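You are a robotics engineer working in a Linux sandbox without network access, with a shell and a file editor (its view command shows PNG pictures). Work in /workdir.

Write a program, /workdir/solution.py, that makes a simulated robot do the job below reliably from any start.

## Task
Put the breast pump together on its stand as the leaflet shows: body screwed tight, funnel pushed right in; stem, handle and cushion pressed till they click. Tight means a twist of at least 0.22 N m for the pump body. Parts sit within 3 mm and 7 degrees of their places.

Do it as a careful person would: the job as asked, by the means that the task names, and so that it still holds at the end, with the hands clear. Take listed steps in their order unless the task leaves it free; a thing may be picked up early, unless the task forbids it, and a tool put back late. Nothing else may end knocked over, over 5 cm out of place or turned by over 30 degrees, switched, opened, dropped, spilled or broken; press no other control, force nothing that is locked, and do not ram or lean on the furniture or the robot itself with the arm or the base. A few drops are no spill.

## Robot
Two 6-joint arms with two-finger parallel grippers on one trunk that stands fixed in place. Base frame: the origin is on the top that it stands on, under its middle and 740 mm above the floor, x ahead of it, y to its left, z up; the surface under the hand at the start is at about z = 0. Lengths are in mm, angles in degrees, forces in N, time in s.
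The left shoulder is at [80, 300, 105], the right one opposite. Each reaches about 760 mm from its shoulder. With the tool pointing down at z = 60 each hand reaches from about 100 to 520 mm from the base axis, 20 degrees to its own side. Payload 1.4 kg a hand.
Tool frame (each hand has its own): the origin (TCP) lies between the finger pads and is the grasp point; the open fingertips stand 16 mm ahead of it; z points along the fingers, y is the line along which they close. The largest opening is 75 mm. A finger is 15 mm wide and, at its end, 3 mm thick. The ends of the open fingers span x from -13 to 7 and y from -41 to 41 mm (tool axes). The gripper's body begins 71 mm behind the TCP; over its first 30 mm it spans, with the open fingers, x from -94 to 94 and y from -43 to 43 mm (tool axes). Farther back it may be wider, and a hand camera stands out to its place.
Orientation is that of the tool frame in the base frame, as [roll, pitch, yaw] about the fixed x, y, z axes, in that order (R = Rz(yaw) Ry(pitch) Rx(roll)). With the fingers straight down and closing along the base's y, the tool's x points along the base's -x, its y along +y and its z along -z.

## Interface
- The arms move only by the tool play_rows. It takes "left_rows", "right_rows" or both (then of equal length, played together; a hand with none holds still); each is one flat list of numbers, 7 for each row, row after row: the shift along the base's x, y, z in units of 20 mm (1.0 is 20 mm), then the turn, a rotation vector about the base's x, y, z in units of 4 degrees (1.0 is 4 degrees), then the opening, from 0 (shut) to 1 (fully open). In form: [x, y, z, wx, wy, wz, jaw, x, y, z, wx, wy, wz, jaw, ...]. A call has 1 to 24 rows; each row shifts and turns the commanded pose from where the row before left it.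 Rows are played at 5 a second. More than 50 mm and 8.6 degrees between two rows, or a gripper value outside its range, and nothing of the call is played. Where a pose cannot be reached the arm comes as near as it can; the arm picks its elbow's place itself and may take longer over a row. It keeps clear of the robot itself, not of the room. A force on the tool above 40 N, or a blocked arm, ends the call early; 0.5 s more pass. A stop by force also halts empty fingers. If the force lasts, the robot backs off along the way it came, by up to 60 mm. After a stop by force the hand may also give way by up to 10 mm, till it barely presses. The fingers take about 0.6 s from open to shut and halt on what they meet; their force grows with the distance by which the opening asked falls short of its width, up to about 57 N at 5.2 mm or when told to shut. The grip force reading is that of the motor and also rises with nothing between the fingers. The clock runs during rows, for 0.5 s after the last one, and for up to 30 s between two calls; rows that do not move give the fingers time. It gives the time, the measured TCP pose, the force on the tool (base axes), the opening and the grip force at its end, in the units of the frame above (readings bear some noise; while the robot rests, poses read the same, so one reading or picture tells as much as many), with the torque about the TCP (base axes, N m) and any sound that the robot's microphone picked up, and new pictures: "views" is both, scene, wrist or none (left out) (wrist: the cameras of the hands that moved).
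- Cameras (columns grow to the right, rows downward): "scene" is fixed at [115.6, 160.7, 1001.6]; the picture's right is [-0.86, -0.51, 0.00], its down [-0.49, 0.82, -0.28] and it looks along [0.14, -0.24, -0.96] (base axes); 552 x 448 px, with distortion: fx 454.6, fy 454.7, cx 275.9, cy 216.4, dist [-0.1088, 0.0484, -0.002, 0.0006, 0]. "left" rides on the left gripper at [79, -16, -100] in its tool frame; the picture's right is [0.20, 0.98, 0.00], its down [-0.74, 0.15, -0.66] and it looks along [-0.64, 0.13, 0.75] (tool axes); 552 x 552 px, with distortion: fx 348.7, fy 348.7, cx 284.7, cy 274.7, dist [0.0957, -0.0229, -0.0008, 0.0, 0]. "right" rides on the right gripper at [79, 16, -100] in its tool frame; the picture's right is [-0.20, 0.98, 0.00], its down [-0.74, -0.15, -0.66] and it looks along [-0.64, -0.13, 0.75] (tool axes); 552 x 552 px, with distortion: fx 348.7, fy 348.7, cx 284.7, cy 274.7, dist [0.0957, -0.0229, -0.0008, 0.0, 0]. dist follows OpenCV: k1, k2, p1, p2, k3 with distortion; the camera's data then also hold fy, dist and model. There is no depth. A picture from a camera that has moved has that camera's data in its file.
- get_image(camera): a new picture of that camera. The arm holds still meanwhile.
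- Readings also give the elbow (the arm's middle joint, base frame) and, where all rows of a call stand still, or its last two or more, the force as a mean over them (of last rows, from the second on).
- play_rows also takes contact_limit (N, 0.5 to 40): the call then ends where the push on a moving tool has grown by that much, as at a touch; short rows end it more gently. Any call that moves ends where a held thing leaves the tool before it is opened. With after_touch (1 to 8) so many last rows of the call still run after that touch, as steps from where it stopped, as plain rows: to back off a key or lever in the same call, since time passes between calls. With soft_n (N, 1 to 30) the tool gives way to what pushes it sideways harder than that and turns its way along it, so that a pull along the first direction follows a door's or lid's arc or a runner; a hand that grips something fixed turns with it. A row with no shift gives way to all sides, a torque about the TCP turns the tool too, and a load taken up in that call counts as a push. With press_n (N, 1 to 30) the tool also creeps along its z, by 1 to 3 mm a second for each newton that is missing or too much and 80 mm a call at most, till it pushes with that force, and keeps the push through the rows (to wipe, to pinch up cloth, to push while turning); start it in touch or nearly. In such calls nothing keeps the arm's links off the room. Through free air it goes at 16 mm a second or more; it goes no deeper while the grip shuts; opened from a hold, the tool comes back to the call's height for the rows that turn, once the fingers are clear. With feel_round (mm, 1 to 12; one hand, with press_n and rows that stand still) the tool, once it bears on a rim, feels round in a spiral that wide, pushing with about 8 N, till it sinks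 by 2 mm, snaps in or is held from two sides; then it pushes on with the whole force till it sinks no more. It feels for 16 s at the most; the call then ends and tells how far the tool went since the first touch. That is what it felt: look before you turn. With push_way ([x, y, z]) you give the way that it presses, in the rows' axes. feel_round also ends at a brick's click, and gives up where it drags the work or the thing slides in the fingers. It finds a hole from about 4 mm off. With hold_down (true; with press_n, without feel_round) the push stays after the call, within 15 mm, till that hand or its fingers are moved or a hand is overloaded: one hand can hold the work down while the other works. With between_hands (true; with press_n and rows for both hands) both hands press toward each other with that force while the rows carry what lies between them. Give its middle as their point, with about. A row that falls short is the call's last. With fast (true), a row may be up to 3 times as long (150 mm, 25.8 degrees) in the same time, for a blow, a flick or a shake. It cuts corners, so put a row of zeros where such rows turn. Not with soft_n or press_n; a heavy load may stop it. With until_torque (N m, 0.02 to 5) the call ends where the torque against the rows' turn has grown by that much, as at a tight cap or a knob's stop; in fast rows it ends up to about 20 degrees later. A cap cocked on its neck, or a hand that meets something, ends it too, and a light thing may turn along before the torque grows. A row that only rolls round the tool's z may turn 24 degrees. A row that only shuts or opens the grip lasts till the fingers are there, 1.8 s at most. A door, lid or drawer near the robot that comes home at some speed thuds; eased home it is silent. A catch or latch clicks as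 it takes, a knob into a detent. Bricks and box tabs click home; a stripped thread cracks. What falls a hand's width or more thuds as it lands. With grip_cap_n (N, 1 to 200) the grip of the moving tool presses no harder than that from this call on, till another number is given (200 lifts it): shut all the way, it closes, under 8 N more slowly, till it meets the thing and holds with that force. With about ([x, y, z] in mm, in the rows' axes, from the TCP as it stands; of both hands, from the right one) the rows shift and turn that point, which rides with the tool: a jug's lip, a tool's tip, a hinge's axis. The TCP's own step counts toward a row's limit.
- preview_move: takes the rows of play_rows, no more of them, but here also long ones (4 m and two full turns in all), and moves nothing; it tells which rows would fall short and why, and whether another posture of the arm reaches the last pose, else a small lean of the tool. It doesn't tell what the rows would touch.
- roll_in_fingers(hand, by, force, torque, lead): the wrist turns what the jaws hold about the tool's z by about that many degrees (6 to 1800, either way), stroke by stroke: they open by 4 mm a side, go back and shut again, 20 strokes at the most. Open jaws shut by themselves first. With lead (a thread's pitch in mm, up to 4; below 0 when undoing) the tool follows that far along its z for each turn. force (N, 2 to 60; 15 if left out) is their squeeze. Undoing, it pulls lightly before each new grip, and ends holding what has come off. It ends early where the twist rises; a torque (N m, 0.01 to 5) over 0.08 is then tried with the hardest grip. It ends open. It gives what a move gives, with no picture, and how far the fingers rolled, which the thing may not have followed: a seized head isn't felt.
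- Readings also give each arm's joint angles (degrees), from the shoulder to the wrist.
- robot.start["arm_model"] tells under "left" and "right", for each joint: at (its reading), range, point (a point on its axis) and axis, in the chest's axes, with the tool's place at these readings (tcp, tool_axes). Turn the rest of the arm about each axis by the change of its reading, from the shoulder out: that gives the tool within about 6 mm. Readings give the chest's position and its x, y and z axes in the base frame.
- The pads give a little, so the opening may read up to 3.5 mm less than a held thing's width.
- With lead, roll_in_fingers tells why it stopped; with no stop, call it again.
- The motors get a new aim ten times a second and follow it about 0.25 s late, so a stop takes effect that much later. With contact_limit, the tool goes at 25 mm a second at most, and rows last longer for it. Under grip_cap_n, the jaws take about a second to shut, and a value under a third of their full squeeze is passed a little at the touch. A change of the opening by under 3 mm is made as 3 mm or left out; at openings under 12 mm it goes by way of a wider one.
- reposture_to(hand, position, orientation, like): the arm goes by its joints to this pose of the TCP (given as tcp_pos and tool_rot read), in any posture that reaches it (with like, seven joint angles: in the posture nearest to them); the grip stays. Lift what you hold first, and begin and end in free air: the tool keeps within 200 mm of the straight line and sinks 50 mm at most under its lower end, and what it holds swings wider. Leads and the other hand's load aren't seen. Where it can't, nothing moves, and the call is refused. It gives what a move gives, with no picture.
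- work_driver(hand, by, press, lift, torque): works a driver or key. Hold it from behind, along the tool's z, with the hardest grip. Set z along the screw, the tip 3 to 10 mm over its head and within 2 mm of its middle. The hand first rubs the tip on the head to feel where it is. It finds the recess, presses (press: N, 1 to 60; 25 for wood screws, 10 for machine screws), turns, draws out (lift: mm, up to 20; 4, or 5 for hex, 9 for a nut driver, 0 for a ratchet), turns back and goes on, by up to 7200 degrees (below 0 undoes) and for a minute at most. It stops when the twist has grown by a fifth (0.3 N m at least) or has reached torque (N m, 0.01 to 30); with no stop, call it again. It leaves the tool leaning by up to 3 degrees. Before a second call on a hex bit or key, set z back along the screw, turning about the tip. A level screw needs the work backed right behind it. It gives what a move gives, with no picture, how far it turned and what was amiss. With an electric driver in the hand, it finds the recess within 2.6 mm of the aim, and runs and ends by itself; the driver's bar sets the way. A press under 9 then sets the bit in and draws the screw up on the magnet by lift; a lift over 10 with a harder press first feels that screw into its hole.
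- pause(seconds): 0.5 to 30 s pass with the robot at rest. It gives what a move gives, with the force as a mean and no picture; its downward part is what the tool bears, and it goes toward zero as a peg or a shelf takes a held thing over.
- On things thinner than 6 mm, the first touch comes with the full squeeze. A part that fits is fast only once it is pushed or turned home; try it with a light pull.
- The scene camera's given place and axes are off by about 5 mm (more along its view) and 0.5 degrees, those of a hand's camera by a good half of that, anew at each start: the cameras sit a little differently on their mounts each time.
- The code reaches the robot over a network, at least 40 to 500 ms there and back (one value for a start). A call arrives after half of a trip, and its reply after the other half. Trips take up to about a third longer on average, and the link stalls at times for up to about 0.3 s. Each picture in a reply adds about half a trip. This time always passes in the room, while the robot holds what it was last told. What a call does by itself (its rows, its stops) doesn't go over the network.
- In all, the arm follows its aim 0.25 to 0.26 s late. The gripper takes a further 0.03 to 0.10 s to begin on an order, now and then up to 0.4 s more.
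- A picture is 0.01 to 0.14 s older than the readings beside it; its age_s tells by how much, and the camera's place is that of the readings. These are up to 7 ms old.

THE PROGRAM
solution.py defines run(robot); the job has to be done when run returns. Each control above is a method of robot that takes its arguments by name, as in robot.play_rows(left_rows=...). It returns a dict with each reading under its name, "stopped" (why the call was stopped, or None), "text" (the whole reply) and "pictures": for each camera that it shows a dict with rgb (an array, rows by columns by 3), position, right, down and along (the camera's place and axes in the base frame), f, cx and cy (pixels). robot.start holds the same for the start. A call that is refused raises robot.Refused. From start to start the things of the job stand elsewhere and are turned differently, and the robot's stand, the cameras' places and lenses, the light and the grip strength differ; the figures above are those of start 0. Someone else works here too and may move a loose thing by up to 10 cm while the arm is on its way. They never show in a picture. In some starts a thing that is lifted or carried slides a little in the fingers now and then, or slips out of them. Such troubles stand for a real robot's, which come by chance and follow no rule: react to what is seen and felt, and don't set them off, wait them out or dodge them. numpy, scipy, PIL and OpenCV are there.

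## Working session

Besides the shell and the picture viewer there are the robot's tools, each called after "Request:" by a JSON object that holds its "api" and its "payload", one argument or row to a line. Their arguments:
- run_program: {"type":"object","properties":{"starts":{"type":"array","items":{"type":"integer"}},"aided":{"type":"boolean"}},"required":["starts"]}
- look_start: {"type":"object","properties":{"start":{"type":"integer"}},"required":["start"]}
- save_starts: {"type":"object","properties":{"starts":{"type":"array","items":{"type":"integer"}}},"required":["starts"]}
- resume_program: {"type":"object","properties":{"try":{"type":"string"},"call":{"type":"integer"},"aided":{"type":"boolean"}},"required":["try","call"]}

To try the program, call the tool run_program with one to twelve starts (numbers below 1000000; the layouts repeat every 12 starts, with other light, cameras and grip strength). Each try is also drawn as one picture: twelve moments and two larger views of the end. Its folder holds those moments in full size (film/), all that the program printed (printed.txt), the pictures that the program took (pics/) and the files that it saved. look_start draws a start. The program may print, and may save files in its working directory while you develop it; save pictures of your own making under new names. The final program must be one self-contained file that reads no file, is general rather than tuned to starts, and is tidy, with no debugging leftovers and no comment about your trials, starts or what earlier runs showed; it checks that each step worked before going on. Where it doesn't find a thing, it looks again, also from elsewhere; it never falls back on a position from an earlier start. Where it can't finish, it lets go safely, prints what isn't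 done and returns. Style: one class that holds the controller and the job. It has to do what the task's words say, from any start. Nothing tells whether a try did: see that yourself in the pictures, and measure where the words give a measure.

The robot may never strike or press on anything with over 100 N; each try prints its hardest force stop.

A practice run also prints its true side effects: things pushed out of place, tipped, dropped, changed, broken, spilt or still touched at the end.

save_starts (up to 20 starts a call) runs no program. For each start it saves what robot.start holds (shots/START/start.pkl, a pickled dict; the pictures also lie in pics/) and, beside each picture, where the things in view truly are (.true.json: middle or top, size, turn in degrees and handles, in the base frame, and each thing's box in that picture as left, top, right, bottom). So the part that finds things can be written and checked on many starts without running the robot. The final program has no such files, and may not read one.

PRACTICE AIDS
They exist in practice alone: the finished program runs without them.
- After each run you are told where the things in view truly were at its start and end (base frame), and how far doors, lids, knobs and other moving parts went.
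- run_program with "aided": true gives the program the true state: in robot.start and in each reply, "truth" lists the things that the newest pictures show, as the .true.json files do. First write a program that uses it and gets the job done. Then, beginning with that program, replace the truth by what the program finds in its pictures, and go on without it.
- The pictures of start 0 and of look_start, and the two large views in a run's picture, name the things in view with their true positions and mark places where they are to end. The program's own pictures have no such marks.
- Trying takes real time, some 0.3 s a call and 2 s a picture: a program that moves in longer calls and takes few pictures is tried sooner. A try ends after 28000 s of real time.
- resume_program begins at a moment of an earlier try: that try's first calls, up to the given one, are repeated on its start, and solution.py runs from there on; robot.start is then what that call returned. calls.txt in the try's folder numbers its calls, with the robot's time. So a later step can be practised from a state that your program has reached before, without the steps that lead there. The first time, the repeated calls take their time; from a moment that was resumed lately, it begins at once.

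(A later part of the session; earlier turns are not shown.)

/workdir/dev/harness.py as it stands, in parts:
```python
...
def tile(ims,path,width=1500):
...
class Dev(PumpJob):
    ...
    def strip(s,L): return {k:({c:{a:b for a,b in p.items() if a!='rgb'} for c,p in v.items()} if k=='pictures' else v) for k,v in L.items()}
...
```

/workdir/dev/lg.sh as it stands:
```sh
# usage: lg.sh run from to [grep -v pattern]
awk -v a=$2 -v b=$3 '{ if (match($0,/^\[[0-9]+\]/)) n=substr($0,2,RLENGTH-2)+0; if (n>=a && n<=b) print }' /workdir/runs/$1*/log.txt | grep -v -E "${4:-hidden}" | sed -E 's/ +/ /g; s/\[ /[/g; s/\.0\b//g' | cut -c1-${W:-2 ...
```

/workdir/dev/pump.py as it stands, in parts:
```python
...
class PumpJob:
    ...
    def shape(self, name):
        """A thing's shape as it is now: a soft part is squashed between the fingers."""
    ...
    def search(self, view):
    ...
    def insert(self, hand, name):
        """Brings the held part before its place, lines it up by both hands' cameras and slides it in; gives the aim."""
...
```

```bash
cd /workdir; for n in 47 48 49 50 51 52 53; do echo == $n; grep -B4 -m1 "TROUBLE the valve" runs/039_start$n/log.txt | sed -E 's/ +/ /g; s/\[ /[/g; s/\.0\b//g' | cut -c1-170; done; echo; W=170 sh dev/lg.sh 039_start44 28 62
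```

```text
== 47
[41] scene grey tray q0.69 s0.47 sur0 [0. 0. -0.2 0.2 0.1 0.7] d1465 r-0.6 e[0.4 -3.3 -0.7] t0
[41] scene blue tray q0.56 s0.63 sur1 [0.3 -0.2 0.8 -0.6 -1. 2.1] d1429 r-2.4 e[4.7 -4.6 0. ] t0
[45] left valve q0.33 s1.00 sur7 [2.7 -2.1 -0.2 -3.6 0.8 8.4] d201 r-7.3 e[7.5 2.7 -11.4] t0
[45] left valve q0.33 s1.00 sur0 [-0.2 -3.5 -0. -1.4 5.2 -0.7] d201 r3.4 e[7.5 2.7 -11.4] t0
[45] TROUBLE the valve is not where it was [('mount', 1713), ('pick', 1365), ('miss', 1249)]
== 48
[38] right valve q0.36 s1.00 sur6 [0.4 1.6 -0.7 -0.5 -0.7 3.6] d162 r-2.7 e[4.1 6.4 -2.8] t0
[38] right valve q0.36 s1.00 sur2 [1. 1.7 -1.4 -2.3 -0.4 2.1] d162 r-0.5 e[4.1 6.4 -2.8] t0
[38] right valve q0.36 s1.00 sur1 [0.5 1. -0.1 -2. -0.6 2. ] d162 r-0.4 e[4.1 6.4 -2.8] t0
[38] gap 26.8
[38] TROUBLE the valve is not where it was [('mount', 1713), ('pick', 1369), ('grasp', 20), ('grasp', 1349), ('miss', 1249)]
== 49
[31] scene blue tray q0.64 s0.46 sur2 [0. -1.3 -0.3 0.2 -0.5 1.3] d1140 r-1.2 e[0.6 6. 0.1] t0
[34] left valve q0.03 s0.87 sur0 [0.7 -0.1 -0. -1.1 -0.2 0.3] d204 r-0.4 e[5.5 -48. -3.3] t57
[34] left valve q0.17 s0.56 sur8 [-4.4 4. -0. 23.3 -21.2 11.9] d204 r-18.6 e[5.5 -48. -3.3] t57
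[34] left valve q0.20 s0.98 sur6 [4.7 -0.3 -5.3 -7.1 -40.3 -5.3] d204 r-7 e[5.5 -48. -3.3] t57
[34] TROUBLE the valve is not where it was [('mount', 1713), ('pick', 1365), ('miss', 1249)]
== 50
[31] scene grey tray q0.59 s0.43 sur0 [0.1 0.2 0. 0.6 0. 1.1] d1098 r-1.2 e[-0.3 -3.5 -1. ] t0
[31] scene blue tray q0.58 s0.51 sur2 [0.5 0.9 0.3 -0.1 1.9 -4.4] d1075 r4.7 e[0.1 -4.9 0. ] t0
[34] right valve q0.11 s1.00 sur16 [4.7 -5.5 -1.2 -6.8 -7.4 6.4] d206 r-3.5 e[-7. 90. -6.1] t71
[34] right valve q0.12 s1.00 sur2 [1.2 -4.2 -1.3 -11.4 -11.2 -5.4] d206 r9 e[-7. 90. -6.1] t71
[34] TROUBLE the valve is not where it was [('mount', 1713), ('pick', 1365), ('miss', 1249)]
== 51
[35] scene grey tray q0.75 s0.45 sur0 [0.1 -0. -0.2 0.5 0.4 0.2] d1523 r-0.3 e[-5.4 0.7 0. ] t0
[35] scene blue tray q0.63 s0.67 sur0 [0.2 -0.1 0.4 0.3 -0.4 2.2] d1391 r-2.2 e[-5.3 -1. 0. ] t0
[38] right valve q0.28 s1.00 sur2 [-12.6 -2.7 -0.1 0.6 -5.6 1.9] d208 r-1.2 e[1.1 11.3 -7.1] t0
[38] right valve q0.30 s1.00 sur2 [-14.5 -0.5 3.7 0.4 -7.1 -0.7] d208 r1.6 e[1.1 11.3 -7.1] t0
[38] TROUBLE the valve is not where it was [('mount', 1713), ('pick', 1365), ('miss', 1249)]
== 52
[34] scene blue tray q0.45 s0.42 sur1 [0.6 0.1 0.2 0.2 -0.3 0. ] d1009 r-0.2 e[-2.8 0.8 0. ] t0
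[38] left valve q0.14 s1.00 sur26 [-0.6 0.2 -2.1 13.1 -1.7 4.9] d195 r5.4 e[-52.2 -1.5 7.5] t59
[38] left valve q0.25 s1.00 sur8 [-0.6 -0.3 -0.3 32.9 -0.7 1.2] d195 r22.1 e[-52.2 -1.5 7.5] t59
[38] left valve q0.25 s1.00 sur4 [-1. -0.3 4.7 32.9 -0.7 1.2] d195 r22.1 e[-52.2 -1.5 7.5] t59
[38] TROUBLE the valve is not where it was [('mount', 1713), ('pick', 1365), ('miss', 1249)]
== 53
[37] scene blue tray q0.67 s0.45 sur0 [0.1 -0. 0.2 0.1 0.2 -0.1] d1157 r0.2 e[-2.8 -0.7 -0.1] t0
[41] right valve q0.35 s1.00 sur2 [1.2 -9.3 0.3 1.9 -0.8 2.3] d202 r-1.2 e[5.7 0.7 -11.4] t0
[41] right valve q0.36 s1.00 sur1 [0.7 -8.7 -0.5 1.1 -1.6 0.6] d202 r0.7 e[5.7 0.7 -11.4] t0
[41] right valve q0.36 s1.00 sur1 [0.6 -8.5 -0.2 1. -1.6 0.3] d202 r0.9 e[5.7 0.7 -11.4] t0
[41] TROUBLE the valve is not where it was [('mount', 1713), ('pick', 1365), ('miss', 1249)]

[29] left stand q0.71 s0.77 sur2 [-0. 0. -0.1 -1.3 0.5 0.3] d170 r-1.1 e[1.1 1.2 1.2] t0
[29] left bottle q0.70 s0.83 sur1 [0. 0. 1.7 -0. 0.7 -0.2] d135 r0.7 e[0.4 2. 0.2] t1
[30] right stand q0.76 s0.78 sur2 [0.2 -0.1 -0.1 1.1 -0.1 0.1] d210 r0.7 e[0.3 1.5 1.2] t0
[30] right bottle q0.63 s0.49 sur0 [-0. 0. -0.1 -0.2 0.3 0.1] d206 r0.2 e[0.4 2.1 0.3] t1
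[30] in bottle 11 [0.6 12.1 0.6] F [0. 0.2 1.2] gap 48.3
[31] in bottle 0 [0.6 1.8 0.5] F [-0.8 -0.5 0.4] gap 48.3
[34] left stand q0.64 s0.60 sur4 [-0.2 -0.1 0.1 -1. 0.2 1.2] d198 r-1.5 e[0.6 1.3 1.2] t0
[34] left bottle q0.62 s0.81 sur1 [-0.2 0.1 -0.4 -0.4 0.3 -1.7] d162 r1.5 e[0.3 1.8 2.9] t0
[34] PLACE bottle True [0.4 0.5 0.3] true [305, -36, 53] z[5, 101] t0 y-131 err [0.5 1.9 1.7] t0.7 y-134
[35] TRUE stand [305, -36, 12] t0 y102 | bottle [305, -36, 53] t0 y-131 |
[35] CHECKPOINT bottle in place cpu 8
[36] scene grey tray q0.60 s0.57 sur2 [0.4 -0. 0.3 0.7 1.5 -3.4] d1051 r3.6 e[3.2 3.2 -1.6] t0
[36] scene blue tray q0.61 s0.73 sur1 [-0.2 -0.2 -0.6 -0.8 -0.4 -0.3] d1168 r-0.2 e[-1.9 2.6 0. ] t0
[39] right valve q0.42 s1.00 sur16 [-1. -6.4 -1.4 -9.4 -3. 8.2] d195 r-2.6 e[7.4 5.8 -11.4] t0
[39] right valve q0.48 s1.00 sur15 [-2.6 -11.8 1.7 -4.2 -3.2 15.6] d195 r-10.3 e[7.4 5.8 -11.4] t0
[39] right valve q0.45 s1.00 sur12 [-2.3 -10.5 -0.1 -4.8 -3.2 15.4] d195 r-10.1 e[7.4 5.8 -11.4] t0
[39] GRASP valve right cost 0.9 lean 14 
[41] right valve q0.42 s1.00 sur7 [-0. -1.4 -0.2 1.8 0.9 4.5] d158 r-4.4 e[2.7 8.1 -2. ] t0
[41] right valve q0.42 s1.00 sur5 [-0.6 -1.4 3.3 1.7 0.7 4.4] d158 r-4.3 e[2.7 8.1 -2. ] t0
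[41] right valve q0.43 s1.00 sur2 [-0.6 -1.6 -1.4 2. 0.6 4.7] d158 r-4.6 e[2.7 8.1 -2. ] t0
[43] right valve q0.36 s0.94 sur2 [-0.8 -0.5 0.8 0.7 0.2 1.8] d141 r-1.6 e[2.2 7.3 0.5] t0
[43] right valve q0.35 s0.94 sur1 [-1. -0.4 0.6 0.5 0.1 1.6] d141 r-1.3 e[2.2 7.3 0.5] t0
[43] right valve q0.36 s0.93 sur1 [-1. -0.8 -0.8 1.1 0.2 2.1] d141 r-2 e[2.2 7.3 0.5] t0
[50] gap 11.8
[52] right valve q0.29 s0.80 sur0 [0.1 0.2 0.2 0.2 0.1 1. ] d139 r-0.9 e[2.2 5.5 1.4] t4
[52] right valve q0.32 s0.80 sur1 [-0.7 1.1 0.3 1.1 -0.3 2.7] d139 r-3 e[2.2 5.5 1.4] t4
[54] right stand q0.69 s0.54 sur7 [1.5 0.7 0.4 -0.7 -1.6 0.8] d247 r-1.4 e[-1.8 1.9 0.5] t0
[54] right bottle q0.80 s0.83 sur4 [-1.4 0.1 0.5 -1.1 0. -1.7] d202 r2 e[-1.5 2. 0.6] t0
[54] right valve q0.32 s0.80 sur1 [0.5 -1.9 -2.2 1.6 0.1 0.9] d139 r-1.2 e[4.1 5.7 -4.6] t23
[54] right valve q0.33 s0.80 sur1 [1.5 -4.6 -0.8 3.5 0.6 1.1] d139 r-1.9 e[4.1 5.7 -4.6] t23
[56] left bottle q0.71 s0.57 sur3 [0.6 1.3 -0. -2.2 0.7 0.5] d214 r-0 e[-0.5 1.5 0.2] t0
[56] left valve q0.25 s0.86 sur2 [1. -3.7 -1.6 3.7 0.6 0.5] d210 r0.3 e[4. 6. -4.3] t23
[56] left valve q0.27 s0.86 sur0 [0.5 -6. 0.4 5.4 0.6 0.7] d210 r0.4 e[4. 6. -4.3] t23
[60] right stand q0.58 s0.59 sur4 [0.3 -0.6 0. 1.3 0.5 -1.7] d236 r2 e[-1.5 1.9 0.3] t0
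[60] right bottle q0.79 s0.78 sur2 [-0.6 0.1 -0.1 -0.5 0.4 -1.2] d194 r1.3 e[-0.6 1.6 0.3] t0
[60] right valve q0.29 s0.79 sur0 [0.3 -0.6 1.2 0. -0.1 0.2] d139 r0 e[4.2 5.2 -4. ] t22
[60] right valve q0.34 s0.79 sur1 [1.6 -7. -1.4 5.5 0.6 2.1] d139 r-3.3 e[4.2 5.2 -4. ] t22
[61] left bottle q0.74 s0.57 sur2 [0.5 0.5 -0.3 -0.5 0.8 0.1] d214 r0.3 e[-0.4 1.1 0. ] t0
[61] left valve q0.26 s0.87 sur1 [-0.2 -1.1 -0.6 1.1 -0.2 1.3] d211 r0 e[4.2 5.2 -4. ] t22
[61] left valve q0.28 s0.86 sur1 [0.6 -6. -1.1 4. 0.2 2. ] d211 r0.3 e[4.2 5.2 -4. ] t22
[61] TROUBLE the valve does not show in the fingers [('mount', 1715), ('insert', 1445)]
```

```bash
cd /workdir; cl(){ sed -E 's/ +/ /g; s/\[ /[/g; s/\.0\b//g' | cut -c1-${W:-150}; }; for p in "46 bottle" "47 diaphragm" "48 handle" "52 handle"; do set -- $p; echo == $p; grep -v hidden runs/039_start$1/log.txt | grep -B2 -A16 -m1 "TROUBLE the $2" | grep -E "TROUBLE|FOUND|find|load| $2 q" | cl; done; echo == 48; grep -B6 -A3 "TROUBLE no free" runs/039_start48/log.txt | cl; echo == 45; grep -B2 -m2 "TROUBLE" runs/039_start45/log.txt | W=420 cl
```

```text
== 46 bottle
[11] left bottle q0.10 s1.00 sur0 [0.5 -0.4 0.7 1. 0.2 0.6] d200 r-0.8 e[55.1 -54.2 0. ] t0
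[11] left bottle q0.10 s1.00 sur0 [0.3 -0.4 -0.2 1. 0.3 0.4] d200 r-0.4 e[55.1 -54.2 0. ] t0
[11] TROUBLE the bottle is not where it was [('mount', 1713), ('pick', 1365), ('miss', 1249)]
[15] find scene grey tray 0.52/0.00
[15] load grey tray [50, 0]
[15] FOUND grey tray scene [335.7 430.9 -0. ] true [340, 440, 16] z[0, 31] t0 y-91 err [-4.3 -9.1 -0.5] t0 y-92
[15] find scene bottle 0.00/0.15
[15] find scene bottle 0.32/0.44
[17] find left bottle 0.00/0.04
[17] find left bottle 0.81/0.26
[17] FOUND bottle left [332.8 418.1 4.1] true [334, 424, 52] z[4, 100] t0 y-91 err [-1.3 -5.6 0.1] t0.4 y-1
[19] left bottle q0.86 s0.98 sur7 [0.1 -0.3 1.8 -1.1 3.2 1.4] d198 r-0.8 e[-1.3 -5.6 0.1] t0
== 47 diaphragm
[269] left diaphragm q0.01 s1.00 sur0 [0. 0. 0. 0.3 -0.1 0. ] d203 r0.2 e[78.6 25.1 -0. ] t0
[269] left diaphragm q0.10 s1.00 sur29 [-0.4 -0. 0.1 48.6 -42.3 2. ] d203 r44.7 e[78.6 25.1 -0. ] t0
[269] TROUBLE the diaphragm is not where it was [('mount', 1713), ('pick', 1365), ('miss', 1249)]
[272] find scene diaphragm 0.00/0.00
[272] find scene diaphragm 0.83/0.00
[272] FOUND diaphragm scene [146.6 -41.3 -0. ] true [143, -39, 15] z[0, 30] t0 y-146 err [3.6 -2.3 -0. ] t0 y0
[274] left diaphragm q0.72 s1.00 sur11 [-1.2 0.5 0.7 0.4 -4.1 4.6] d202 r-0.9 e[3.6 -2.3 -0. ] t0
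[276] left diaphragm q0.72 s1.00 sur4 [-0.2 0.6 -1.5 -0.9 1.3 2.2] d167 r-2.6 e[3.4 -4.8 1.7] t0
[279] left diaphragm q0.77 s0.99 sur2 [0.3 0.4 -1.8 -0.8 1.2 1.2] d147 r-1.8 e[3.2 -4.7 2.4] t0
[283] left diaphragm q0.71 s0.79 sur6 [0.4 -0.2 2.9 0.6 -1.9 1. ] d145 r1.3 e[4.2 -1.2 3.7] t1
== 48 handle
[426] left handle q0.39 s0.52 sur1 [3.1 0.8 -0.5 -4.6 -0.5 -0.5] d129 r3.9 e[7.1 2.5 -0.8] t0
[426] TROUBLE the handle is not where it was [('mount', 1718), ('press_home', 1514), ('grasp', 20), ('grasp', 1349), ('miss', 1249)]
[428] find scene stand 0.53/0.00
[428] FOUND stand scene [404. -42.2 -0.5] true [403, -45, 12] z[0, 24] t0 y-99 err [1.2 2.8 -0.5] t1 y-2
[428] TROUBLE no free way for the right arm [('mount', 1715), ('insert', 1432), ('travel', 993), ('route', 986)]
== 52 handle
[512] left handle q0.25 s0.54 sur2 [1.9 1.4 1. 16.7 -2.9 -1.2] d132 r-8.1 e[-8.2 -7.5 1. ] t5
[512] TROUBLE the handle is not where it was [('mount', 1718), ('press_home', 1514), ('grasp', 20), ('grasp', 1349), ('miss', 1249)]
[514] find scene stand 0.65/0.00
[514] FOUND stand scene [296. 151.8 0. ] true [299, 152, 12] z[0, 24] t0 y-156 err [-2.9 -0.2 0. ] t0.5 y0
== 48
[428] scene grey tray q0.61 s0.49 sur1 [0.4 -0.1 -0.2 -0.5 0. 0.5] d1029 r-0.4 e[0.3 3.4 -1.8] t0
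[428] scene blue tray q0.60 s0.41 sur1 [0.2 -0.3 -0.2 -0.4 -0.6 0.4] d1130 r-0.7 e[2. 1.9 0.4] t0
[428] scene grey tray q0.61 s0.49 sur1 [0.4 -0.1 -0.2 -0.5 0. 0.5] d1029 r-0.4 e[0.3 3.4 -1.8] t0
[428] scene blue tray q0.61 s0.41 sur1 [0.2 -0.2 -0.2 -0.4 -0.5 0.4] d1129 r-0.6 e[2. 1.8 0.4] t0
[428] find scene stand 0.53/0.00
[428] FOUND stand scene [404. -42.2 -0.5] true [403, -45, 12] z[0, 24] t0 y-99 err [1.2 2.8 -0.5] t1 y-2
[428] TROUBLE no free way for the right arm [('mount', 1715), ('insert', 1432), ('travel', 993), ('route', 986)]
[431] scene stand q0.59 s0.60 sur0 [-0. 0. -0. -0.2 0.1 0.1] d1051 r-0.2 e[1.2 2.8 -0.5] t0
[431] scene grey tray q0.61 s0.49 sur1 [0.3 -0.1 -0.2 -0.4 0.1 0.2] d1029 r-0.1 e[0.3 3.4 -1.7] t0
[431] scene blue tray q0.56 s0.41 sur1 [0.2 -0.3 -0.2 -0.4 -0.4 0.3] d1129 r-0.5 e[2.1 1.8 0.4] t0
== 45
[312] ! play_rows None ['left hand out of reach, approached as far as the arm can: row 3 (row 3: the arm would meet the other arm; short by 14 mm and 2 degrees)']
[312] gap 50
[312] TROUBLE the left arm was stopped on its way [('mount', 1713), ('pick', 1369), ('grasp', 20), ('grasp', 1346), ('travel', 998)]
--
[319] ! play_rows None ['left hand out of reach, approached as far as the arm can: row 3 (row 3: the arm would meet the other arm; short by 13 mm and 2 degrees)']
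[319] gap 44.6
[319] TROUBLE the left arm was stopped on its way [('mount', 1713), ('pick', 1369), ('grasp', 20), ('grasp', 1346), ('travel', 998)]
```

```bash
cd /workdir; cl(){ sed -E 's/ +/ /g; s/\[ /[/g; s/\.0\b//g' | cut -c1-${W:-150}; }; echo == 47; grep -v hidden runs/039_start47/log.txt | grep -B9 -m1 "TROUBLE the cushion" | W=260 cl; echo == 52; grep -v hidden runs/039_start52/log.txt | sed -n '/GRASP cushion/,$p' | grep -v -E " (body|funnel|stand|bottle|handle|tray) q" | cl
```

```text
== 47
[450] scene stand q0.68 s0.59 sur0 [0.1 -0. -0. -0.2 -0.2 0. ] d1440 r-0.1 e[1.5 -0.6 -1.4] t0
[450] scene grey tray q0.59 s0.66 sur0 [0.2 0.3 0.1 0.4 -0.1 0.7] d1468 r-0.8 e[0.1 -1.7 -1.5] t0
[450] scene blue tray q0.65 s0.61 sur2 [0.6 -0. 0.5 0. -0.1 1.3] d1428 r-1.2 e[1.9 -2.6 0.8] t0
[453] right cushion q0.79 s0.94 sur8 [-1.4 0.4 -0.1 -1.6 -6.3 0.4] d195 r-4.2 e[0.9 -2.5 0.8] t0
[453] GRASP cushion right cost 0.8 lean 7 
[455] right cushion q0.73 s0.92 sur4 [-0.9 0.1 -0.3 -1. -0.6 0.9] d167 r-1.1 e[-3. -1.9 0.4] t0
[458] right cushion q0.78 s0.91 sur11 [-0.9 0.2 0. -1.7 0.9 -0.5] d142 r0.8 e[-4.7 -2.5 0.2] t0
[466] gap 55
[468] ! play_rows stopped in row 5 (right hand): the held thing left the tool; the commanded pose is now the measured one ['stopped in row 5 (right hand): the held thing left the tool; the commanded pose is now the measured one']
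[468] TROUBLE the cushion has slipped out of the fingers [('mount', 1713), ('pick', 1377), ('move', 897), ('follow', 894), ('play', 870), ('lose', 880)]
== 52
[559] GRASP cushion right cost 0.7 lean 7 
[561] right cushion q0.78 s0.91 sur4 [-0.7 0.2 0.2 0.2 -1.4 1.9] d174 r-2.3 e[-4.7 -1.5 1.1] t0
[564] right cushion q0.78 s0.91 sur2 [-0.7 0. -0.3 0.3 -0.9 0.6] d150 r-0.9 e[-4.8 -1.5 1.3] t0
[568] gap 54
[571] right cushion q0.71 s0.92 sur22 [-0.2 0.3 0.2 -0.5 -0.3 -5. ] d145 r3.7 e[-4.4 -2.2 7.5] t0
[573] right cushion q0.59 s0.91 sur6 [0.5 -0. -0.3 -0.5 1.5 -2.1] d146 r2.5 e[-3.8 -3.6 -1.1] t57
[575] left cushion q0.49 s0.94 sur14 [1.1 -0.8 0.7 0.2 2.4 -3.7] d207 r-0.5 e[-3.6 -3.2 -0.2] t57
[580] right cushion q0.59 s0.91 sur2 [0.2 0.5 0.5 -0.5 0.3 -0.7] d149 r0.8 e[-1.4 -1.3 -0.5] t57
[581] left cushion q0.57 s0.80 sur1 [0.3 -0.2 0. 0.1 0.1 -0.3] d206 r0 e[-1.4 -1.1 -0.5] t57
[588] right cushion q0.60 s0.91 sur2 [0. 0.6 0.5 -0.4 0.2 -0.4] d149 r0.5 e[-0.3 -0.9 -1.1] t57
[589] left cushion q0.74 s0.72 sur1 [0.4 0.2 -0.1 -0. -0. -0.6] d205 r0.1 e[-0.4 -0.8 -1.1] t57
[589] in cushion 2.5 [0.7 4.5 0.2] F [-0.8 0.1 0.9] gap 42.1
[590] ! play_rows None ['heard: thud']
[594] right cushion q0.46 s0.96 sur15 [-2.5 -1.8 0. 4.4 -1.2 -10.7] d154 r7.1 e[27.6 -239.5 160.8] t161
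[594] right cushion q0.46 s0.96 sur8 [-2.2 -1.6 0.6 4.2 -0.7 -11.2] d154 r7.7 e[27.6 -239.5 160.8] t161
[594] right cushion q0.45 s0.95 sur3 [-1.6 -0.9 0.7 3.8 0.4 -12.2] d154 r9.1 e[27.6 -239.5 160.8] t161
[597] GRASP handle left cost 2 lean 49 
[606] gap 48.6
[607] F4 F [-0.4 -0.4 1.4] [0, -0.03, -0.03] off [-0.4 -0. -2.9] [-0.3 0.2 0.1] gap 32.7 | H [-0.5 0.7 1. ] [-0.7 -1. -0.3]
[613] right cushion q0.45 s0.97 sur15 [-1.9 -2.3 -0. 0.7 -0.6 -5.9] d155 r4.5 
[613] right cushion q0.46 s0.99 sur3 [-2.3 -3.1 -0.2 1.6 -1.3 -4.9] d155 r3.2 
[613] right cushion q0.46 s0.99 sur2 [-2.3 -3.2 -0.2 1.7 -1.3 -4.9] d155 r3.2 
[613] PLACE cushion True [0.4 -5.1 2.3] 
[614] TRUE stand [299, 152, 12] t0 y-156 | bottle [299, 153, 53] t0 y151 | body [294, 143, 136] t0 y62 | stem [299, 153, 202] t0 y-52 | handle [309, 1
[614] CHECKPOINT cushion in place cpu 122
[619] TRUE stand [299, 152, 12] t0 y-156 | bottle [299, 153, 53] t0 y151 | body [294, 143, 136] t0 y62 | stem [299, 153, 202] t0 y-52 | handle [309, 1
[619] CHECKPOINT pump upright cpu 123
```

```bash
cd /workdir; cl(){ sed -E 's/ +/ /g; s/\[ /[/g; s/\.0\b//g' | cut -c1-${W:-150}; }; grep -v hidden runs/039_start53/log.txt | sed -n '/CHECKPOINT valve/,/TROUBLE/p' | grep -v -E "tray q" | cl; grep -h "PLACE body" runs/039_start*/log.txt | cl; grep -h "in body" runs/039_start*/log.txt | cl
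```

```text
[80] CHECKPOINT valve in place cpu 17
[81] scene stand q0.55 s0.37 sur0 [-0. -0.1 -0. -0.2 0.3 -0.4] d1067 r0.2 e[0.2 -1.6 0.2] t0
[84] left body q0.62 s0.92 sur4 [-0.6 -0. 0.4 -4.3 0.8 -0.5] d202 r1.4 e[-1.9 -1.5 -0.7] t0
[84] GRASP body left cost 0.7 lean 42 
[86] left body q0.55 s0.79 sur5 [0. 0.2 1.5 -0.5 2.1 -0.2] d174 r1.4 e[-1. 2. -0.8] t0
[89] left body q0.55 s0.91 sur8 [-0.4 0. 1. 1.6 0.3 -0.6] d148 r1.2 e[-0.6 1.9 -0.7] t0
[91] gap 47.9
[93] left body q0.62 s0.91 sur9 [-1.2 0.9 3.6 0.2 1.1 -0.4] d145 r2.1 e[0.5 1.9 -0.9] t1
[95] left body q0.60 s0.91 sur4 [-0.3 0.1 0.7 0.7 1.4 -0.5] d145 r1.8 e[2.3 0.1 0.5] t0
[97] right bottle q0.44 s0.44 sur0 [0.1 0.1 -0.1 -0.1 0.2 -0.1] d223 r0.1 e[0.8 -1.5 0.5] t0
[97] right bottle q0.47 s0.44 sur3 [-0.7 -1.7 -0.1 -0.7 -1.2 -1.6] d223 r2.3 e[0.8 -1.5 0.5] t0
[97] right bottle q0.66 s0.46 sur3 [1.1 1.1 -0.1 -9. 3.5 -1.6] d223 r8.3 e[0.8 -1.5 0.5] t0
[97] right body q0.69 s0.86 sur8 [0.7 -0.5 -1.9 1.2 -0.1 -0.2] d216 r-0.9 e[2.6 0.8 0.6] t0
[100] left body q0.61 s0.91 sur5 [-0.2 0.1 0.8 0.6 1.3 -0.5] d145 r1.7 e[1.4 -0.7 1.2] t1
[101] right bottle q0.62 s0.48 sur1 [0. -0.1 -1.1 -1.9 0.7 -1. ] d228 r2.4 e[2.6 4. 0.4] t0
[101] right body q0.68 s0.87 sur5 [0.1 -0.6 -1.3 0.2 0.4 -0.3] d218 r0.4 e[1.4 -0.7 1.3] t1
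[105] left body q0.59 s0.87 sur4 [-0.2 0.2 0.8 0.4 1. -0.4] d146 r1.3 e[2.6 1.3 0. ] t3
[106] right bottle q0.62 s0.51 sur15 [-3.6 3. 2.4 -1.1 -0.1 -0.6] d229 r-0 e[0.7 8.7 -0.7] t5
[106] right body q0.61 s0.87 sur12 [0.6 0.5 -1.3 1.9 -0.7 0.6] d215 r-2.5 e[2.6 1.3 0.1] t3
[106] in body 6 [4.1 14.3 5.8] F [0.6 -1.1 5.9] gap 47.9
[114] left body q0.61 s0.91 sur4 [-0.3 0.1 0.8 0.4 0.8 -0.5] d146 r1.2 e[2. 0.8 0.7] t3
[115] right bottle q0.64 s0.49 sur13 [2.8 -2. -3.1 -2.9 0. -1.1] d227 r3.5 e[4.8 2.3 0.2] t0
[115] right body q0.70 s0.86 sur3 [0.1 -0.4 -0.9 0.2 -0.2 -0.3] d215 r-0 e[2.1 1. 0.7] t3
[119] left body q0.60 s0.88 sur4 [-0.4 0.2 0.8 0.2 0.7 -0.4] d146 r1.1 e[1.3 0.4 -0.4] t2
[120] right bottle q0.64 s0.51 sur8 [-2. 2.6 0.3 -0.8 0.9 -0.5] d228 r-0.2 e[1. 7.6 -0.6] t5
[120] right body q0.62 s0.87 sur5 [0.3 0.3 -1. 1. 0. 0.3] d213 r-1.3 e[1.3 0.5 -0.4] t2
[120] in body 6 [2.4 14.6 4.4] F [1.4 -0.6 8.4] gap 47.9
[124] left body q0.61 s0.91 sur3 [-0.5 0.2 0.7 0.2 0.4 -0.4] d146 r0.9 e[2.6 1.5 1.3] t4
[125] right bottle q0.62 s0.48 sur9 [2. -2.4 0.1 -2. 0.1 -0.8] d227 r3.3 e[3.8 2.4 0.3] t0
[125] right body q0.67 s0.86 sur4 [-0.2 0. -0.8 0.4 -1.1 -0.6] d213 r-0.6 e[2.6 1.5 1.3] t4
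[131] left body q0.59 s0.91 sur3 [-0.4 0.2 0.6 0.2 0.4 -0.4] d146 r0.9 e[2.4 1.5 1.3] t2
[132] right bottle q0.66 s0.42 sur2 [0.1 -1.2 0.9 -1.4 0.6 -0.6] d228 r2.6 e[1.9 4.6 0.4] t1
[132] right body q0.61 s0.87 sur3 [-0.1 0. -0.7 0.7 -0.7 -0. ] d215 r-0.9 e[2.4 1.5 1.3] t2
[132] in body 6 [3.6 7.7 0.6] F [1.7 -3.6 1.3] gap 47.9
[135] left body q0.52 s0.77 sur7 [0.1 -1.5 -0.6 3. 0.2 -1.8] d169 r1.9 e[2.2 1.6 2.3] t0
[135] PLACE body True [4.4 6.6 0.4] true [391, -38, 142] z[95, 189] t0 y-100 err [1.4 0.8 1.1] t0.5 y-99
[135] TROUBLE the body is not in its place [('mount', 1727), ('check_place', 1744)]
[109] PLACE body True [1.8 5.9 0.5] true [323, -49, 142] z[95, 189] t0 y171 err [1.9 1.1 -0.1] t0.4 y171
[114] PLACE body True [0.9 6.4 0.5] true [406, 185, 142] z[95, 189] t0 y-154 err [-1.2 -4.8 0.2] t0.6 y-154
[111] PLACE body True [0.6 5.7 0.2] true [423, 217, 142] z[95, 189] t0 y-147 err [5.1 -1.2 -0.3] t0.5 y-147
[122] PLACE body True [0.5 5.9 1.1] true [407, -36, 142] z[95, 189] t0 y-98 err [5.3 4.8 -0.3] t0.7 y-96
[100] PLACE body True [1.8 5.6 0.7] true [343, -27, 142] z[95, 189] t0 y-105 err [2.4 0.2 -0.2] t1 y-105
[102] PLACE body True [1. 5.6 1. ] true [367, -35, 142] z[95, 189] t0 y-177 err [4.6 -2. -0.5] t0.4 y-177
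[109] PLACE body True [1.3 5.4 0.6] true [225, -47, 142] z[95, 189] t0 y-105 err [0.6 1.6 -1.1] t0.6 y-105
[203] PLACE body True [0.2 6. 0.3] true [308, 156, 142] z[95, 189] t0 y-159 err [-1.2 0.9 -0.3] t0.5 y-159
[135] PLACE body True [4.4 6.6 0.4] true [391, -38, 142] z[95, 189] t0 y-100 err [1.4 0.8 1.1] t0.5 y-99
[233] PLACE body True [3.9 4.8 2. ] true [387, -52, 143] z[92, 194] t5 y-106 err [2.6 1.2 -0.7] t6.6 y-105
[98] PLACE body True [0.4 5.6 0.4] true [314, 206, 142] z[95, 189] t0 y-149 err [1.6 1.1 -2.1] t0.4 y-150
[94] PLACE body True [1.9 6.1 0.8] true [274, 187, 142] z[95, 189] t0 y-158 err [4.8 -0.3 -0.1] t0.4 y-159
[106] in body 6 [1.4 6.2 0.3] F [1.4 -3. 3.7] gap 48.6
[111] in body 6 [1. 7.6 0.2] F [1.1 -0.6 0.4] gap 48.5
[108] in body 6 [0.5 5.8 0.2] F [1.6 0.2 3.1] gap 48.5
[104] in body 6 [1.1 12.1 1.9] F [1.4 -1. 6.6] gap 47.6
[119] in body 6 [0.9 6.7 0.5] F [0.9 -2.3 2.6] gap 47.6
[97] in body 6 [0.8 6.1 0.3] F [0.6 -2. 3.1] gap 48
[99] in body 6 [0.7 6.1 0.5] F [2.7 -2.1 1.8] gap 48.6
[106] in body 6 [1.1 6. 0.3] F [0.4 0.3 2.5] gap 48.4
[200] in body 6 [0.4 5.8 0.1] F [0.8 -1.2 5. ] gap 48.3
[106] in body 6 [4.1 14.3 5.8] F [0.6 -1.1 5.9] gap 47.9
[120] in body 6 [2.4 14.6 4.4] F [1.4 -0.6 8.4] gap 47.9
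[132] in body 6 [3.6 7.7 0.6] F [1.7 -3.6 1.3] gap 47.9
[209] in body 6 [2.5 19.6 0.8] F [-0.8 -1.8 12.8] gap 48.2
[230] in body 6 [3.2 4.4 1.9] F [3.9 0.3 2. ] gap 48.2
[95] in body 6 [0.4 5.6 0.2] F [-0.1 -0.8 4.9] gap 50.2
[91] in body 6 [1.3 6.4 0.4] F [1.2 -0.8 1.3] gap 48.6
```

```bash
cd /workdir; cat dev/fits.py; ls runs/039_start53/pics | head -40 | tr '\n' ' '; python3 - <<'E'
import sys; sys.path.insert(0,'/workdir/dev')
from harness import *
import glob
d='/workdir/runs/039_start53/'
ims=[cv2.imread(f)[...,::-1] for k in ('097_bottle','101_bottle','106_bottle','115_bottle') for f in glob.glob(d+f'fits/{k}.png')]
ims+=[np.ascontiguousarray(cv2.imread(f)[::-1,::-1,::-1]) for k in ('095','097') for f in glob.glob(d+f'pics/{k}*.png')]
tile(ims,'/workdir/pics/m.png',1200)
E
```

```text
import sys,glob,cv2; sys.path.insert(0,'/workdir/dev')
from harness import tile
run=glob.glob(f'/workdir/runs/{sys.argv[1]}*')[0]; lo,hi=int(sys.argv[2]),int(sys.argv[3]); names=sys.argv[4:]
fs=[f for f in sorted(glob.glob(run+'/fits/*.png')) if lo<=int(f.split('/')[-1].split('_')[0])<=hi and (not names or any(n in f.split('/')[-1] for n in names))]
tile([cv2.imread(f)[...,::-1] for f in fs[:24]],'/workdir/pics/m.png',1500); print(len(fs))
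000_left.json 000_left.png 000_right.json 000_right.png 000_scene.json 000_scene.png 001_scene.json 001_scene.png 006_right.json 006_right.png 011_left.json 011_left.png 015_left.json 015_left.png 023_left.json 023_left.png 025_left.json 025_left.png 028_right.json 028_right.png 032_left.json 032_left.png 033_right.json 033_right.png 038_left.json 038_left.png 039_right.json 039_right.png 044_left.json 044_left.png 045_scene.json 045_scene.png 046_scene.json 046_scene.png 051_right.json 051_right.png 056_scene.json 056_scene.png 061_left.json 061_left.png 
```

View /workdir/pics/m.png

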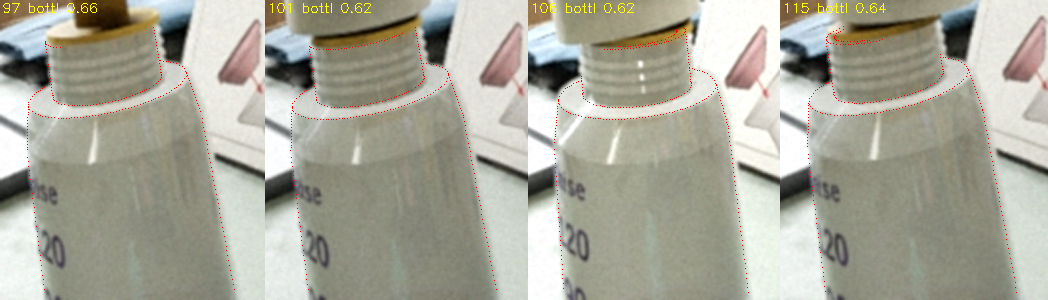

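```bash
cd /workdir; cl(){ sed -E 's/ +/ /g; s/\[ /[/g; s/\.0\b//g' | cut -c1-${W:-130}; }; W=130 sh dev/lg.sh 039_start53 136 212 "hidden|tray|body q0.[56]" | head -70
```

```text
[138] scene stand q0.22 s0.36 sur1 [0.1 -0.2 0. -1.7 -1.6 0.4] d1066 r-0.6 e[2.1 6.2 0.6] t0
[141] GRASP body right cost 0.4 lean 35 
[148] gap 48.2
[154] left bottle q0.36 s0.44 sur3 [-0.1 0. 0.3 2.2 -1.9 0.8] d222 r0.4 e[3. 0.6 -19.8] t1
[154] left bottle q0.37 s0.50 sur6 [-3.1 3.3 0. 2.5 -1.4 1.6] d222 r4.5 e[3. 0.6 -19.8] t1
[154] left bottle q0.36 s0.43 sur1 [-0.8 0.5 -0. 0.9 -3.2 0.8] d222 r-0.7 e[3. 0.6 -19.8] t1
[164] left bottle q0.17 s0.41 sur11 [0.5 0.7 0.3 4.1 -2.9 1. ] d222 r1.4 e[7. 5.5 -9.8] t3
[164] left bottle q0.17 s0.37 sur7 [0.1 5.5 -0.1 3.3 -1.9 0.3] d222 r5.2 e[7. 5.5 -9.8] t3
[164] left bottle q0.39 s0.39 sur3 [-2.9 -2.2 1.1 14.5 -4. 0.3] d222 r8.6 e[7. 5.5 -9.8] t3
[164] TROUBLE the bottle is not where it was [('mount', 1715), ('insert', 1443), ('miss', 1249)]
[166] find scene stand 0.00/0.00
[166] find scene stand 0.00/0.00
[169] find left stand 0.12/0.00
[169] find left stand 0.58/0.00
[169] FOUND stand left [379.4 -54. 0.1] true [382, -54, 12] z[0, 24] t0 y-74 err [-2.5 -0. 0.1] t0.2 y1
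[173] left bottle q0.42 s0.44 sur2 [-0.6 0.7 3.4 1.4 -0.7 0.5] d225 r1.3 e[1.4 2.3 -19.1] t1
[173] left bottle q0.40 s0.43 sur1 [-1.1 1.3 2.4 1.2 -0.9 0.2] d225 r1.8 e[1.4 2.3 -19.1] t1
[173] left bottle q0.39 s0.44 sur0 [-0.7 0.4 -2.7 2.2 -0.3 0.3] d225 r2 e[1.4 2.3 -19.1] t1
[180] left bottle q0.39 s0.46 sur6 [0.1 0.4 -0.3 -1.5 1.2 0.9] d225 r-0.7 e[-0.3 -0.5 -11.6] t2
[180] left bottle q0.46 s0.44 sur5 [0.1 0.9 -1.9 -1.5 1.7 0.5] d225 r0.2 e[-0.3 -0.5 -11.6] t2
[180] left bottle q0.46 s0.44 sur1 [0.3 0.4 -1.9 4.3 6.7 -0.9] d225 r7.3 e[-0.3 -0.5 -11.6] t2
[180] TROUBLE the bottle is not where it was [('mount', 1715), ('insert', 1443), ('miss', 1249)]
[182] find scene stand 0.00/0.00
[182] find scene stand 0.12/0.00
[185] find left stand 0.20/0.00
[185] find left stand 0.60/0.00
[185] FOUND stand left [376. -64.7 0.1] true [378, -65, 12] z[0, 24] t0 y-74 err [-2. 0.4 0.1] t0.3 y2
[189] left bottle q0.42 s0.58 sur17 [-0.3 0.8 -1.9 -1.5 -5. 5.8] d226 r-4.9 e[6.8 -2. -20. ] t2
[189] left bottle q0.41 s0.57 sur29 [-1.4 2.5 -6. -2.5 -5.7 8.3] d226 r-5.2 e[6.8 -2. -20. ] t2
[189] left bottle q0.48 s0.46 sur1 [0.5 -0.7 -2.8 -2.6 -6.2 1.2] d226 r-6.3 e[6.8 -2. -20. ] t2
[198] right body q0.48 s0.95 sur27 [-1.6 -1.9 0.7 1.1 -0.6 -0.7] d152 r1.3 e[3.8 0.5 -1.1] t2
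[199] left bottle q0.41 s0.47 sur5 [-0.9 -1. -1.1 -1.2 -0.4 0.7] d224 r-1.7 e[1.4 -2.1 -15.8] t2
[199] left bottle q0.41 s0.48 sur1 [-1. -1.2 -2.2 -1. -0.5 0.8] d224 r-1.7 e[1.4 -2.1 -15.8] t2
[199] left bottle q0.41 s0.48 sur1 [-2. -0.1 0.3 -2.1 -1.5 0.5] d224 r-1.7 e[1.4 -2.1 -15.8] t2
[208] right body q0.26 s0.92 sur4 [0.1 -1. 0.4 0.9 0.6 -0.1] d151 r0.4 e[5.7 3.2 -1.9] t4
[209] left bottle q0.41 s0.51 sur11 [-2.5 -2.8 0.2 -0.9 0.4 -0.1] d223 r-1.3 e[-2.4 -3.4 -14.8] t4
[209] left bottle q0.41 s0.51 sur2 [-2.7 -3. 0.3 -0.8 0.1 0.1] d223 r-1.5 e[-2.4 -3.4 -14.8] t4
[209] left bottle q0.41 s0.51 sur1 [-2.3 -3.1 -1. -0.6 0.5 -0. ] d223 r-1.3 e[-2.4 -3.4 -14.8] t4
[209] in body 6 [2.5 19.6 0.8] F [-0.8 -1.8 12.8] gap 48.2
```

```bash
cd /workdir; cat runs/0{2,3}*/log.txt | grep -o "heard: [^']*" | sort | uniq -c; for n in 45 46 47 48 49 50 51 52 54 55; do echo -n "$n: "; grep -E "heard|\] F[0-9]+ |CHECKPOINT" runs/039_start$n/log.txt | awk '/heard/ {h=h" "$NF; next} /\] F[0-9]/ {f=$2; next} /CHECKPOINT/ {if ($3~/stem|handle|funnel|cushion/) printf "%s %s%s | ",$3,f,h; h=""}' | tr -d "']"; echo; done; grep -h -E "twist|TWIST" runs/039_start*/log.txt | awk '/TWIST/ {if (l) print l; l=""; next} {match($0,/\] -?[0-9.]+ \[/); l=$3" "substr($0,RSTART+2,RLENGTH-4)} END {print l}' | tr '\n' ';'; for k in bottle valve body diaphragm stem handle funnel cushion stand; do echo; echo -n "$k "; cat runs/039_start*/log.txt | grep -E "(left|right) $k q" | awk '{print substr($4,2)}' | sort -n | awk '{a[NR]=$1} END {print NR, a[int(NR*.05)+1], a[int(NR*.25)], a[int(NR*.5)], a[int(NR*.75)]}' | tr -d '\n'; done
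```

```text
     43 heard: snap
      2 heard: thud
45: 
46: stem F16 snap | handle F24 snap | funnel F32 | cushion F16 snap | 
47: stem F19 snap | handle F22 snap | funnel F26 | 
48: stem F19 snap | handle F19 snap | funnel F26 | cushion F26 snap | 
49: stem F22 snap | handle F19 snap | funnel F28 | cushion F19 snap | 
50: stem F16 snap | handle F19 snap | funnel F32 | cushion F16 snap | 
51: stem F19 snap | handle F22 snap | funnel F34 | cushion F22 snap | 
52: stem F22 snap | handle F19 snap | funnel F30 | cushion F4 thud | 
54: stem F16 snap | handle F19 snap | funnel F34 | cushion F8 snap | 
55: stem F22 snap | handle F19 snap | funnel F32 | cushion F19 snap | 
16.0 0.51;4.0 0.41;6.0 0.42;17.0 0.36;4.0 0.4;8.0 0.38;15.0 0.36;4.0 0.38;3.0 0.37;3.0 0.38;
bottle 160 0.47 0.54 0.58 0.65
valve 102 0.29 0.34 0.46 0.53
body 324 0.51 0.56 0.60 0.66
diaphragm 77 0.48 0.61 0.67 0.79
stem 49 0.43 0.52 0.58 0.68
handle 69 0.44 0.52 0.58 0.64
funnel 132 0.39 0.55 0.62 0.69
cushion 75 0.46 0.58 0.63 0.73
stand 75 0.59 0.65 0.69 0.73
```

```bash
cd /workdir; python3 - <<'E'
import sys; sys.path.insert(0,'/workdir/dev')
from harness import *
import glob
ims=[]
for n in (44,45,49,50,52,54):
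    fs=sorted(glob.glob(f'/workdir/runs/039_start{n}/fits/*_valve.png'))
    fs=[fs[int(k)] for k in np.linspace(0,len(fs)-1,8)]
    for f in fs:
        im=cv2.imread(f)[...,::-1]; c=np.zeros((200,200,3),np.uint8); im=cv2.resize(im,None,fx=2/3,fy=2/3,interpolation=cv2.INTER_AREA); c[:im.shape[0],:im.shape[1]]=im[:200,:200]; ims.append(c)
tile(ims,'/workdir/pics/m.png',1600)
E
```

```text
(no output)
```

View /workdir/pics/m.png

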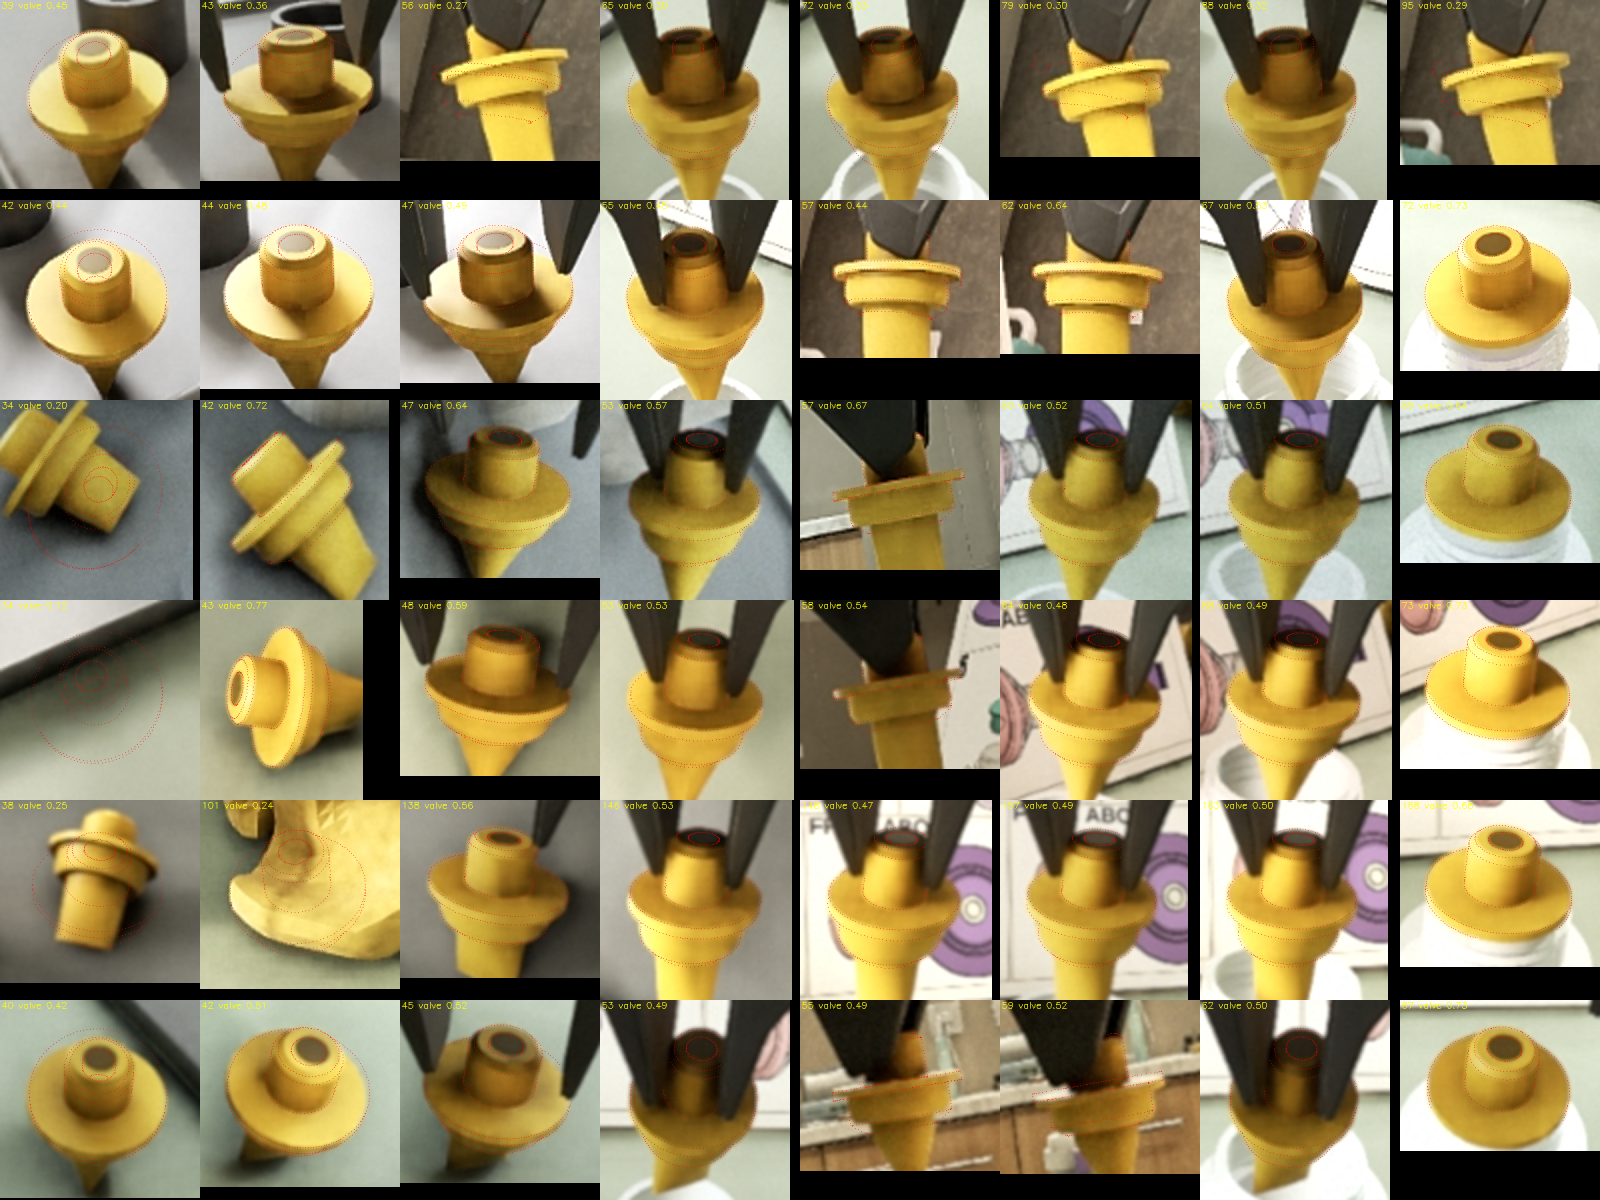

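```bash
cd /workdir; cat > dev/slid.py <<'E'
import sys,glob,re,numpy as np
for f in sorted(glob.glob(f'/workdir/runs/{sys.argv[1]}*/log.txt')):
    held=None; k=0; prev=None
    for l in open(f):
        m=re.search(r'GRASP (\w+) (\w+)',l)
        if m and (held is None or m[1]!='handle'): held=(m[1],m[2]); k=0; gap=False
        if ' gap ' in l and held and 'F' not in l: gap=True
        if ' in ' in l or 'PLACE' in l: held=None
        m=re.search(r'\[(\d+)\]\s+(\w+) (\w+) q([\d.]+) s[\d.]+ sur(\d+) \[([^\]]*)\]',l)
        if m and held and gap and (m[3],m[2])==held:
            if m[1]!=prev: k+=1
            prev=m[1]; x=np.array(m[6].split(),float)
            if (k>1 and (np.abs(x[:2]).max()>3.5 or np.abs(x[3:]).max()>3)) or np.abs(x[:2]).max()>6 or np.abs(x[3:]).max()>5: print(f.split('/')[-2][-7:],k,re.sub(' +',' ',l.strip())[:110])
E
python3 dev/slid.py 039 | grep -v "start44"
```

```text
start48 1 [485] right cushion q0.64 s0.91 sur2 [ 3.7 -0.7 0.3 -0.9 0.4 -5.3] d146 r3.7 e[2.1 2.4 7.1] t2
start51 3 [335] right stem q0.48 s0.78 sur1 [-0.5 1.5 -0.3 3.3 0.6 -1.7] d144 r4.2 e[ 0.5 0.5 -1. ] t1
start53 8 [208] right body q0.52 s0.90 sur1 [-4.5 -5. -0.6 7.7 -7.4 1.4] d151 r-4.5 e[ 5.7 3.2 -1.9] t4
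start55 4 [396] right funnel q0.64 s0.96 sur9 [-0.5 -2.6 0. 3.4 -1. 2.2] d155 r-2.4 e[ 1.9 2. -1.2] t54
```

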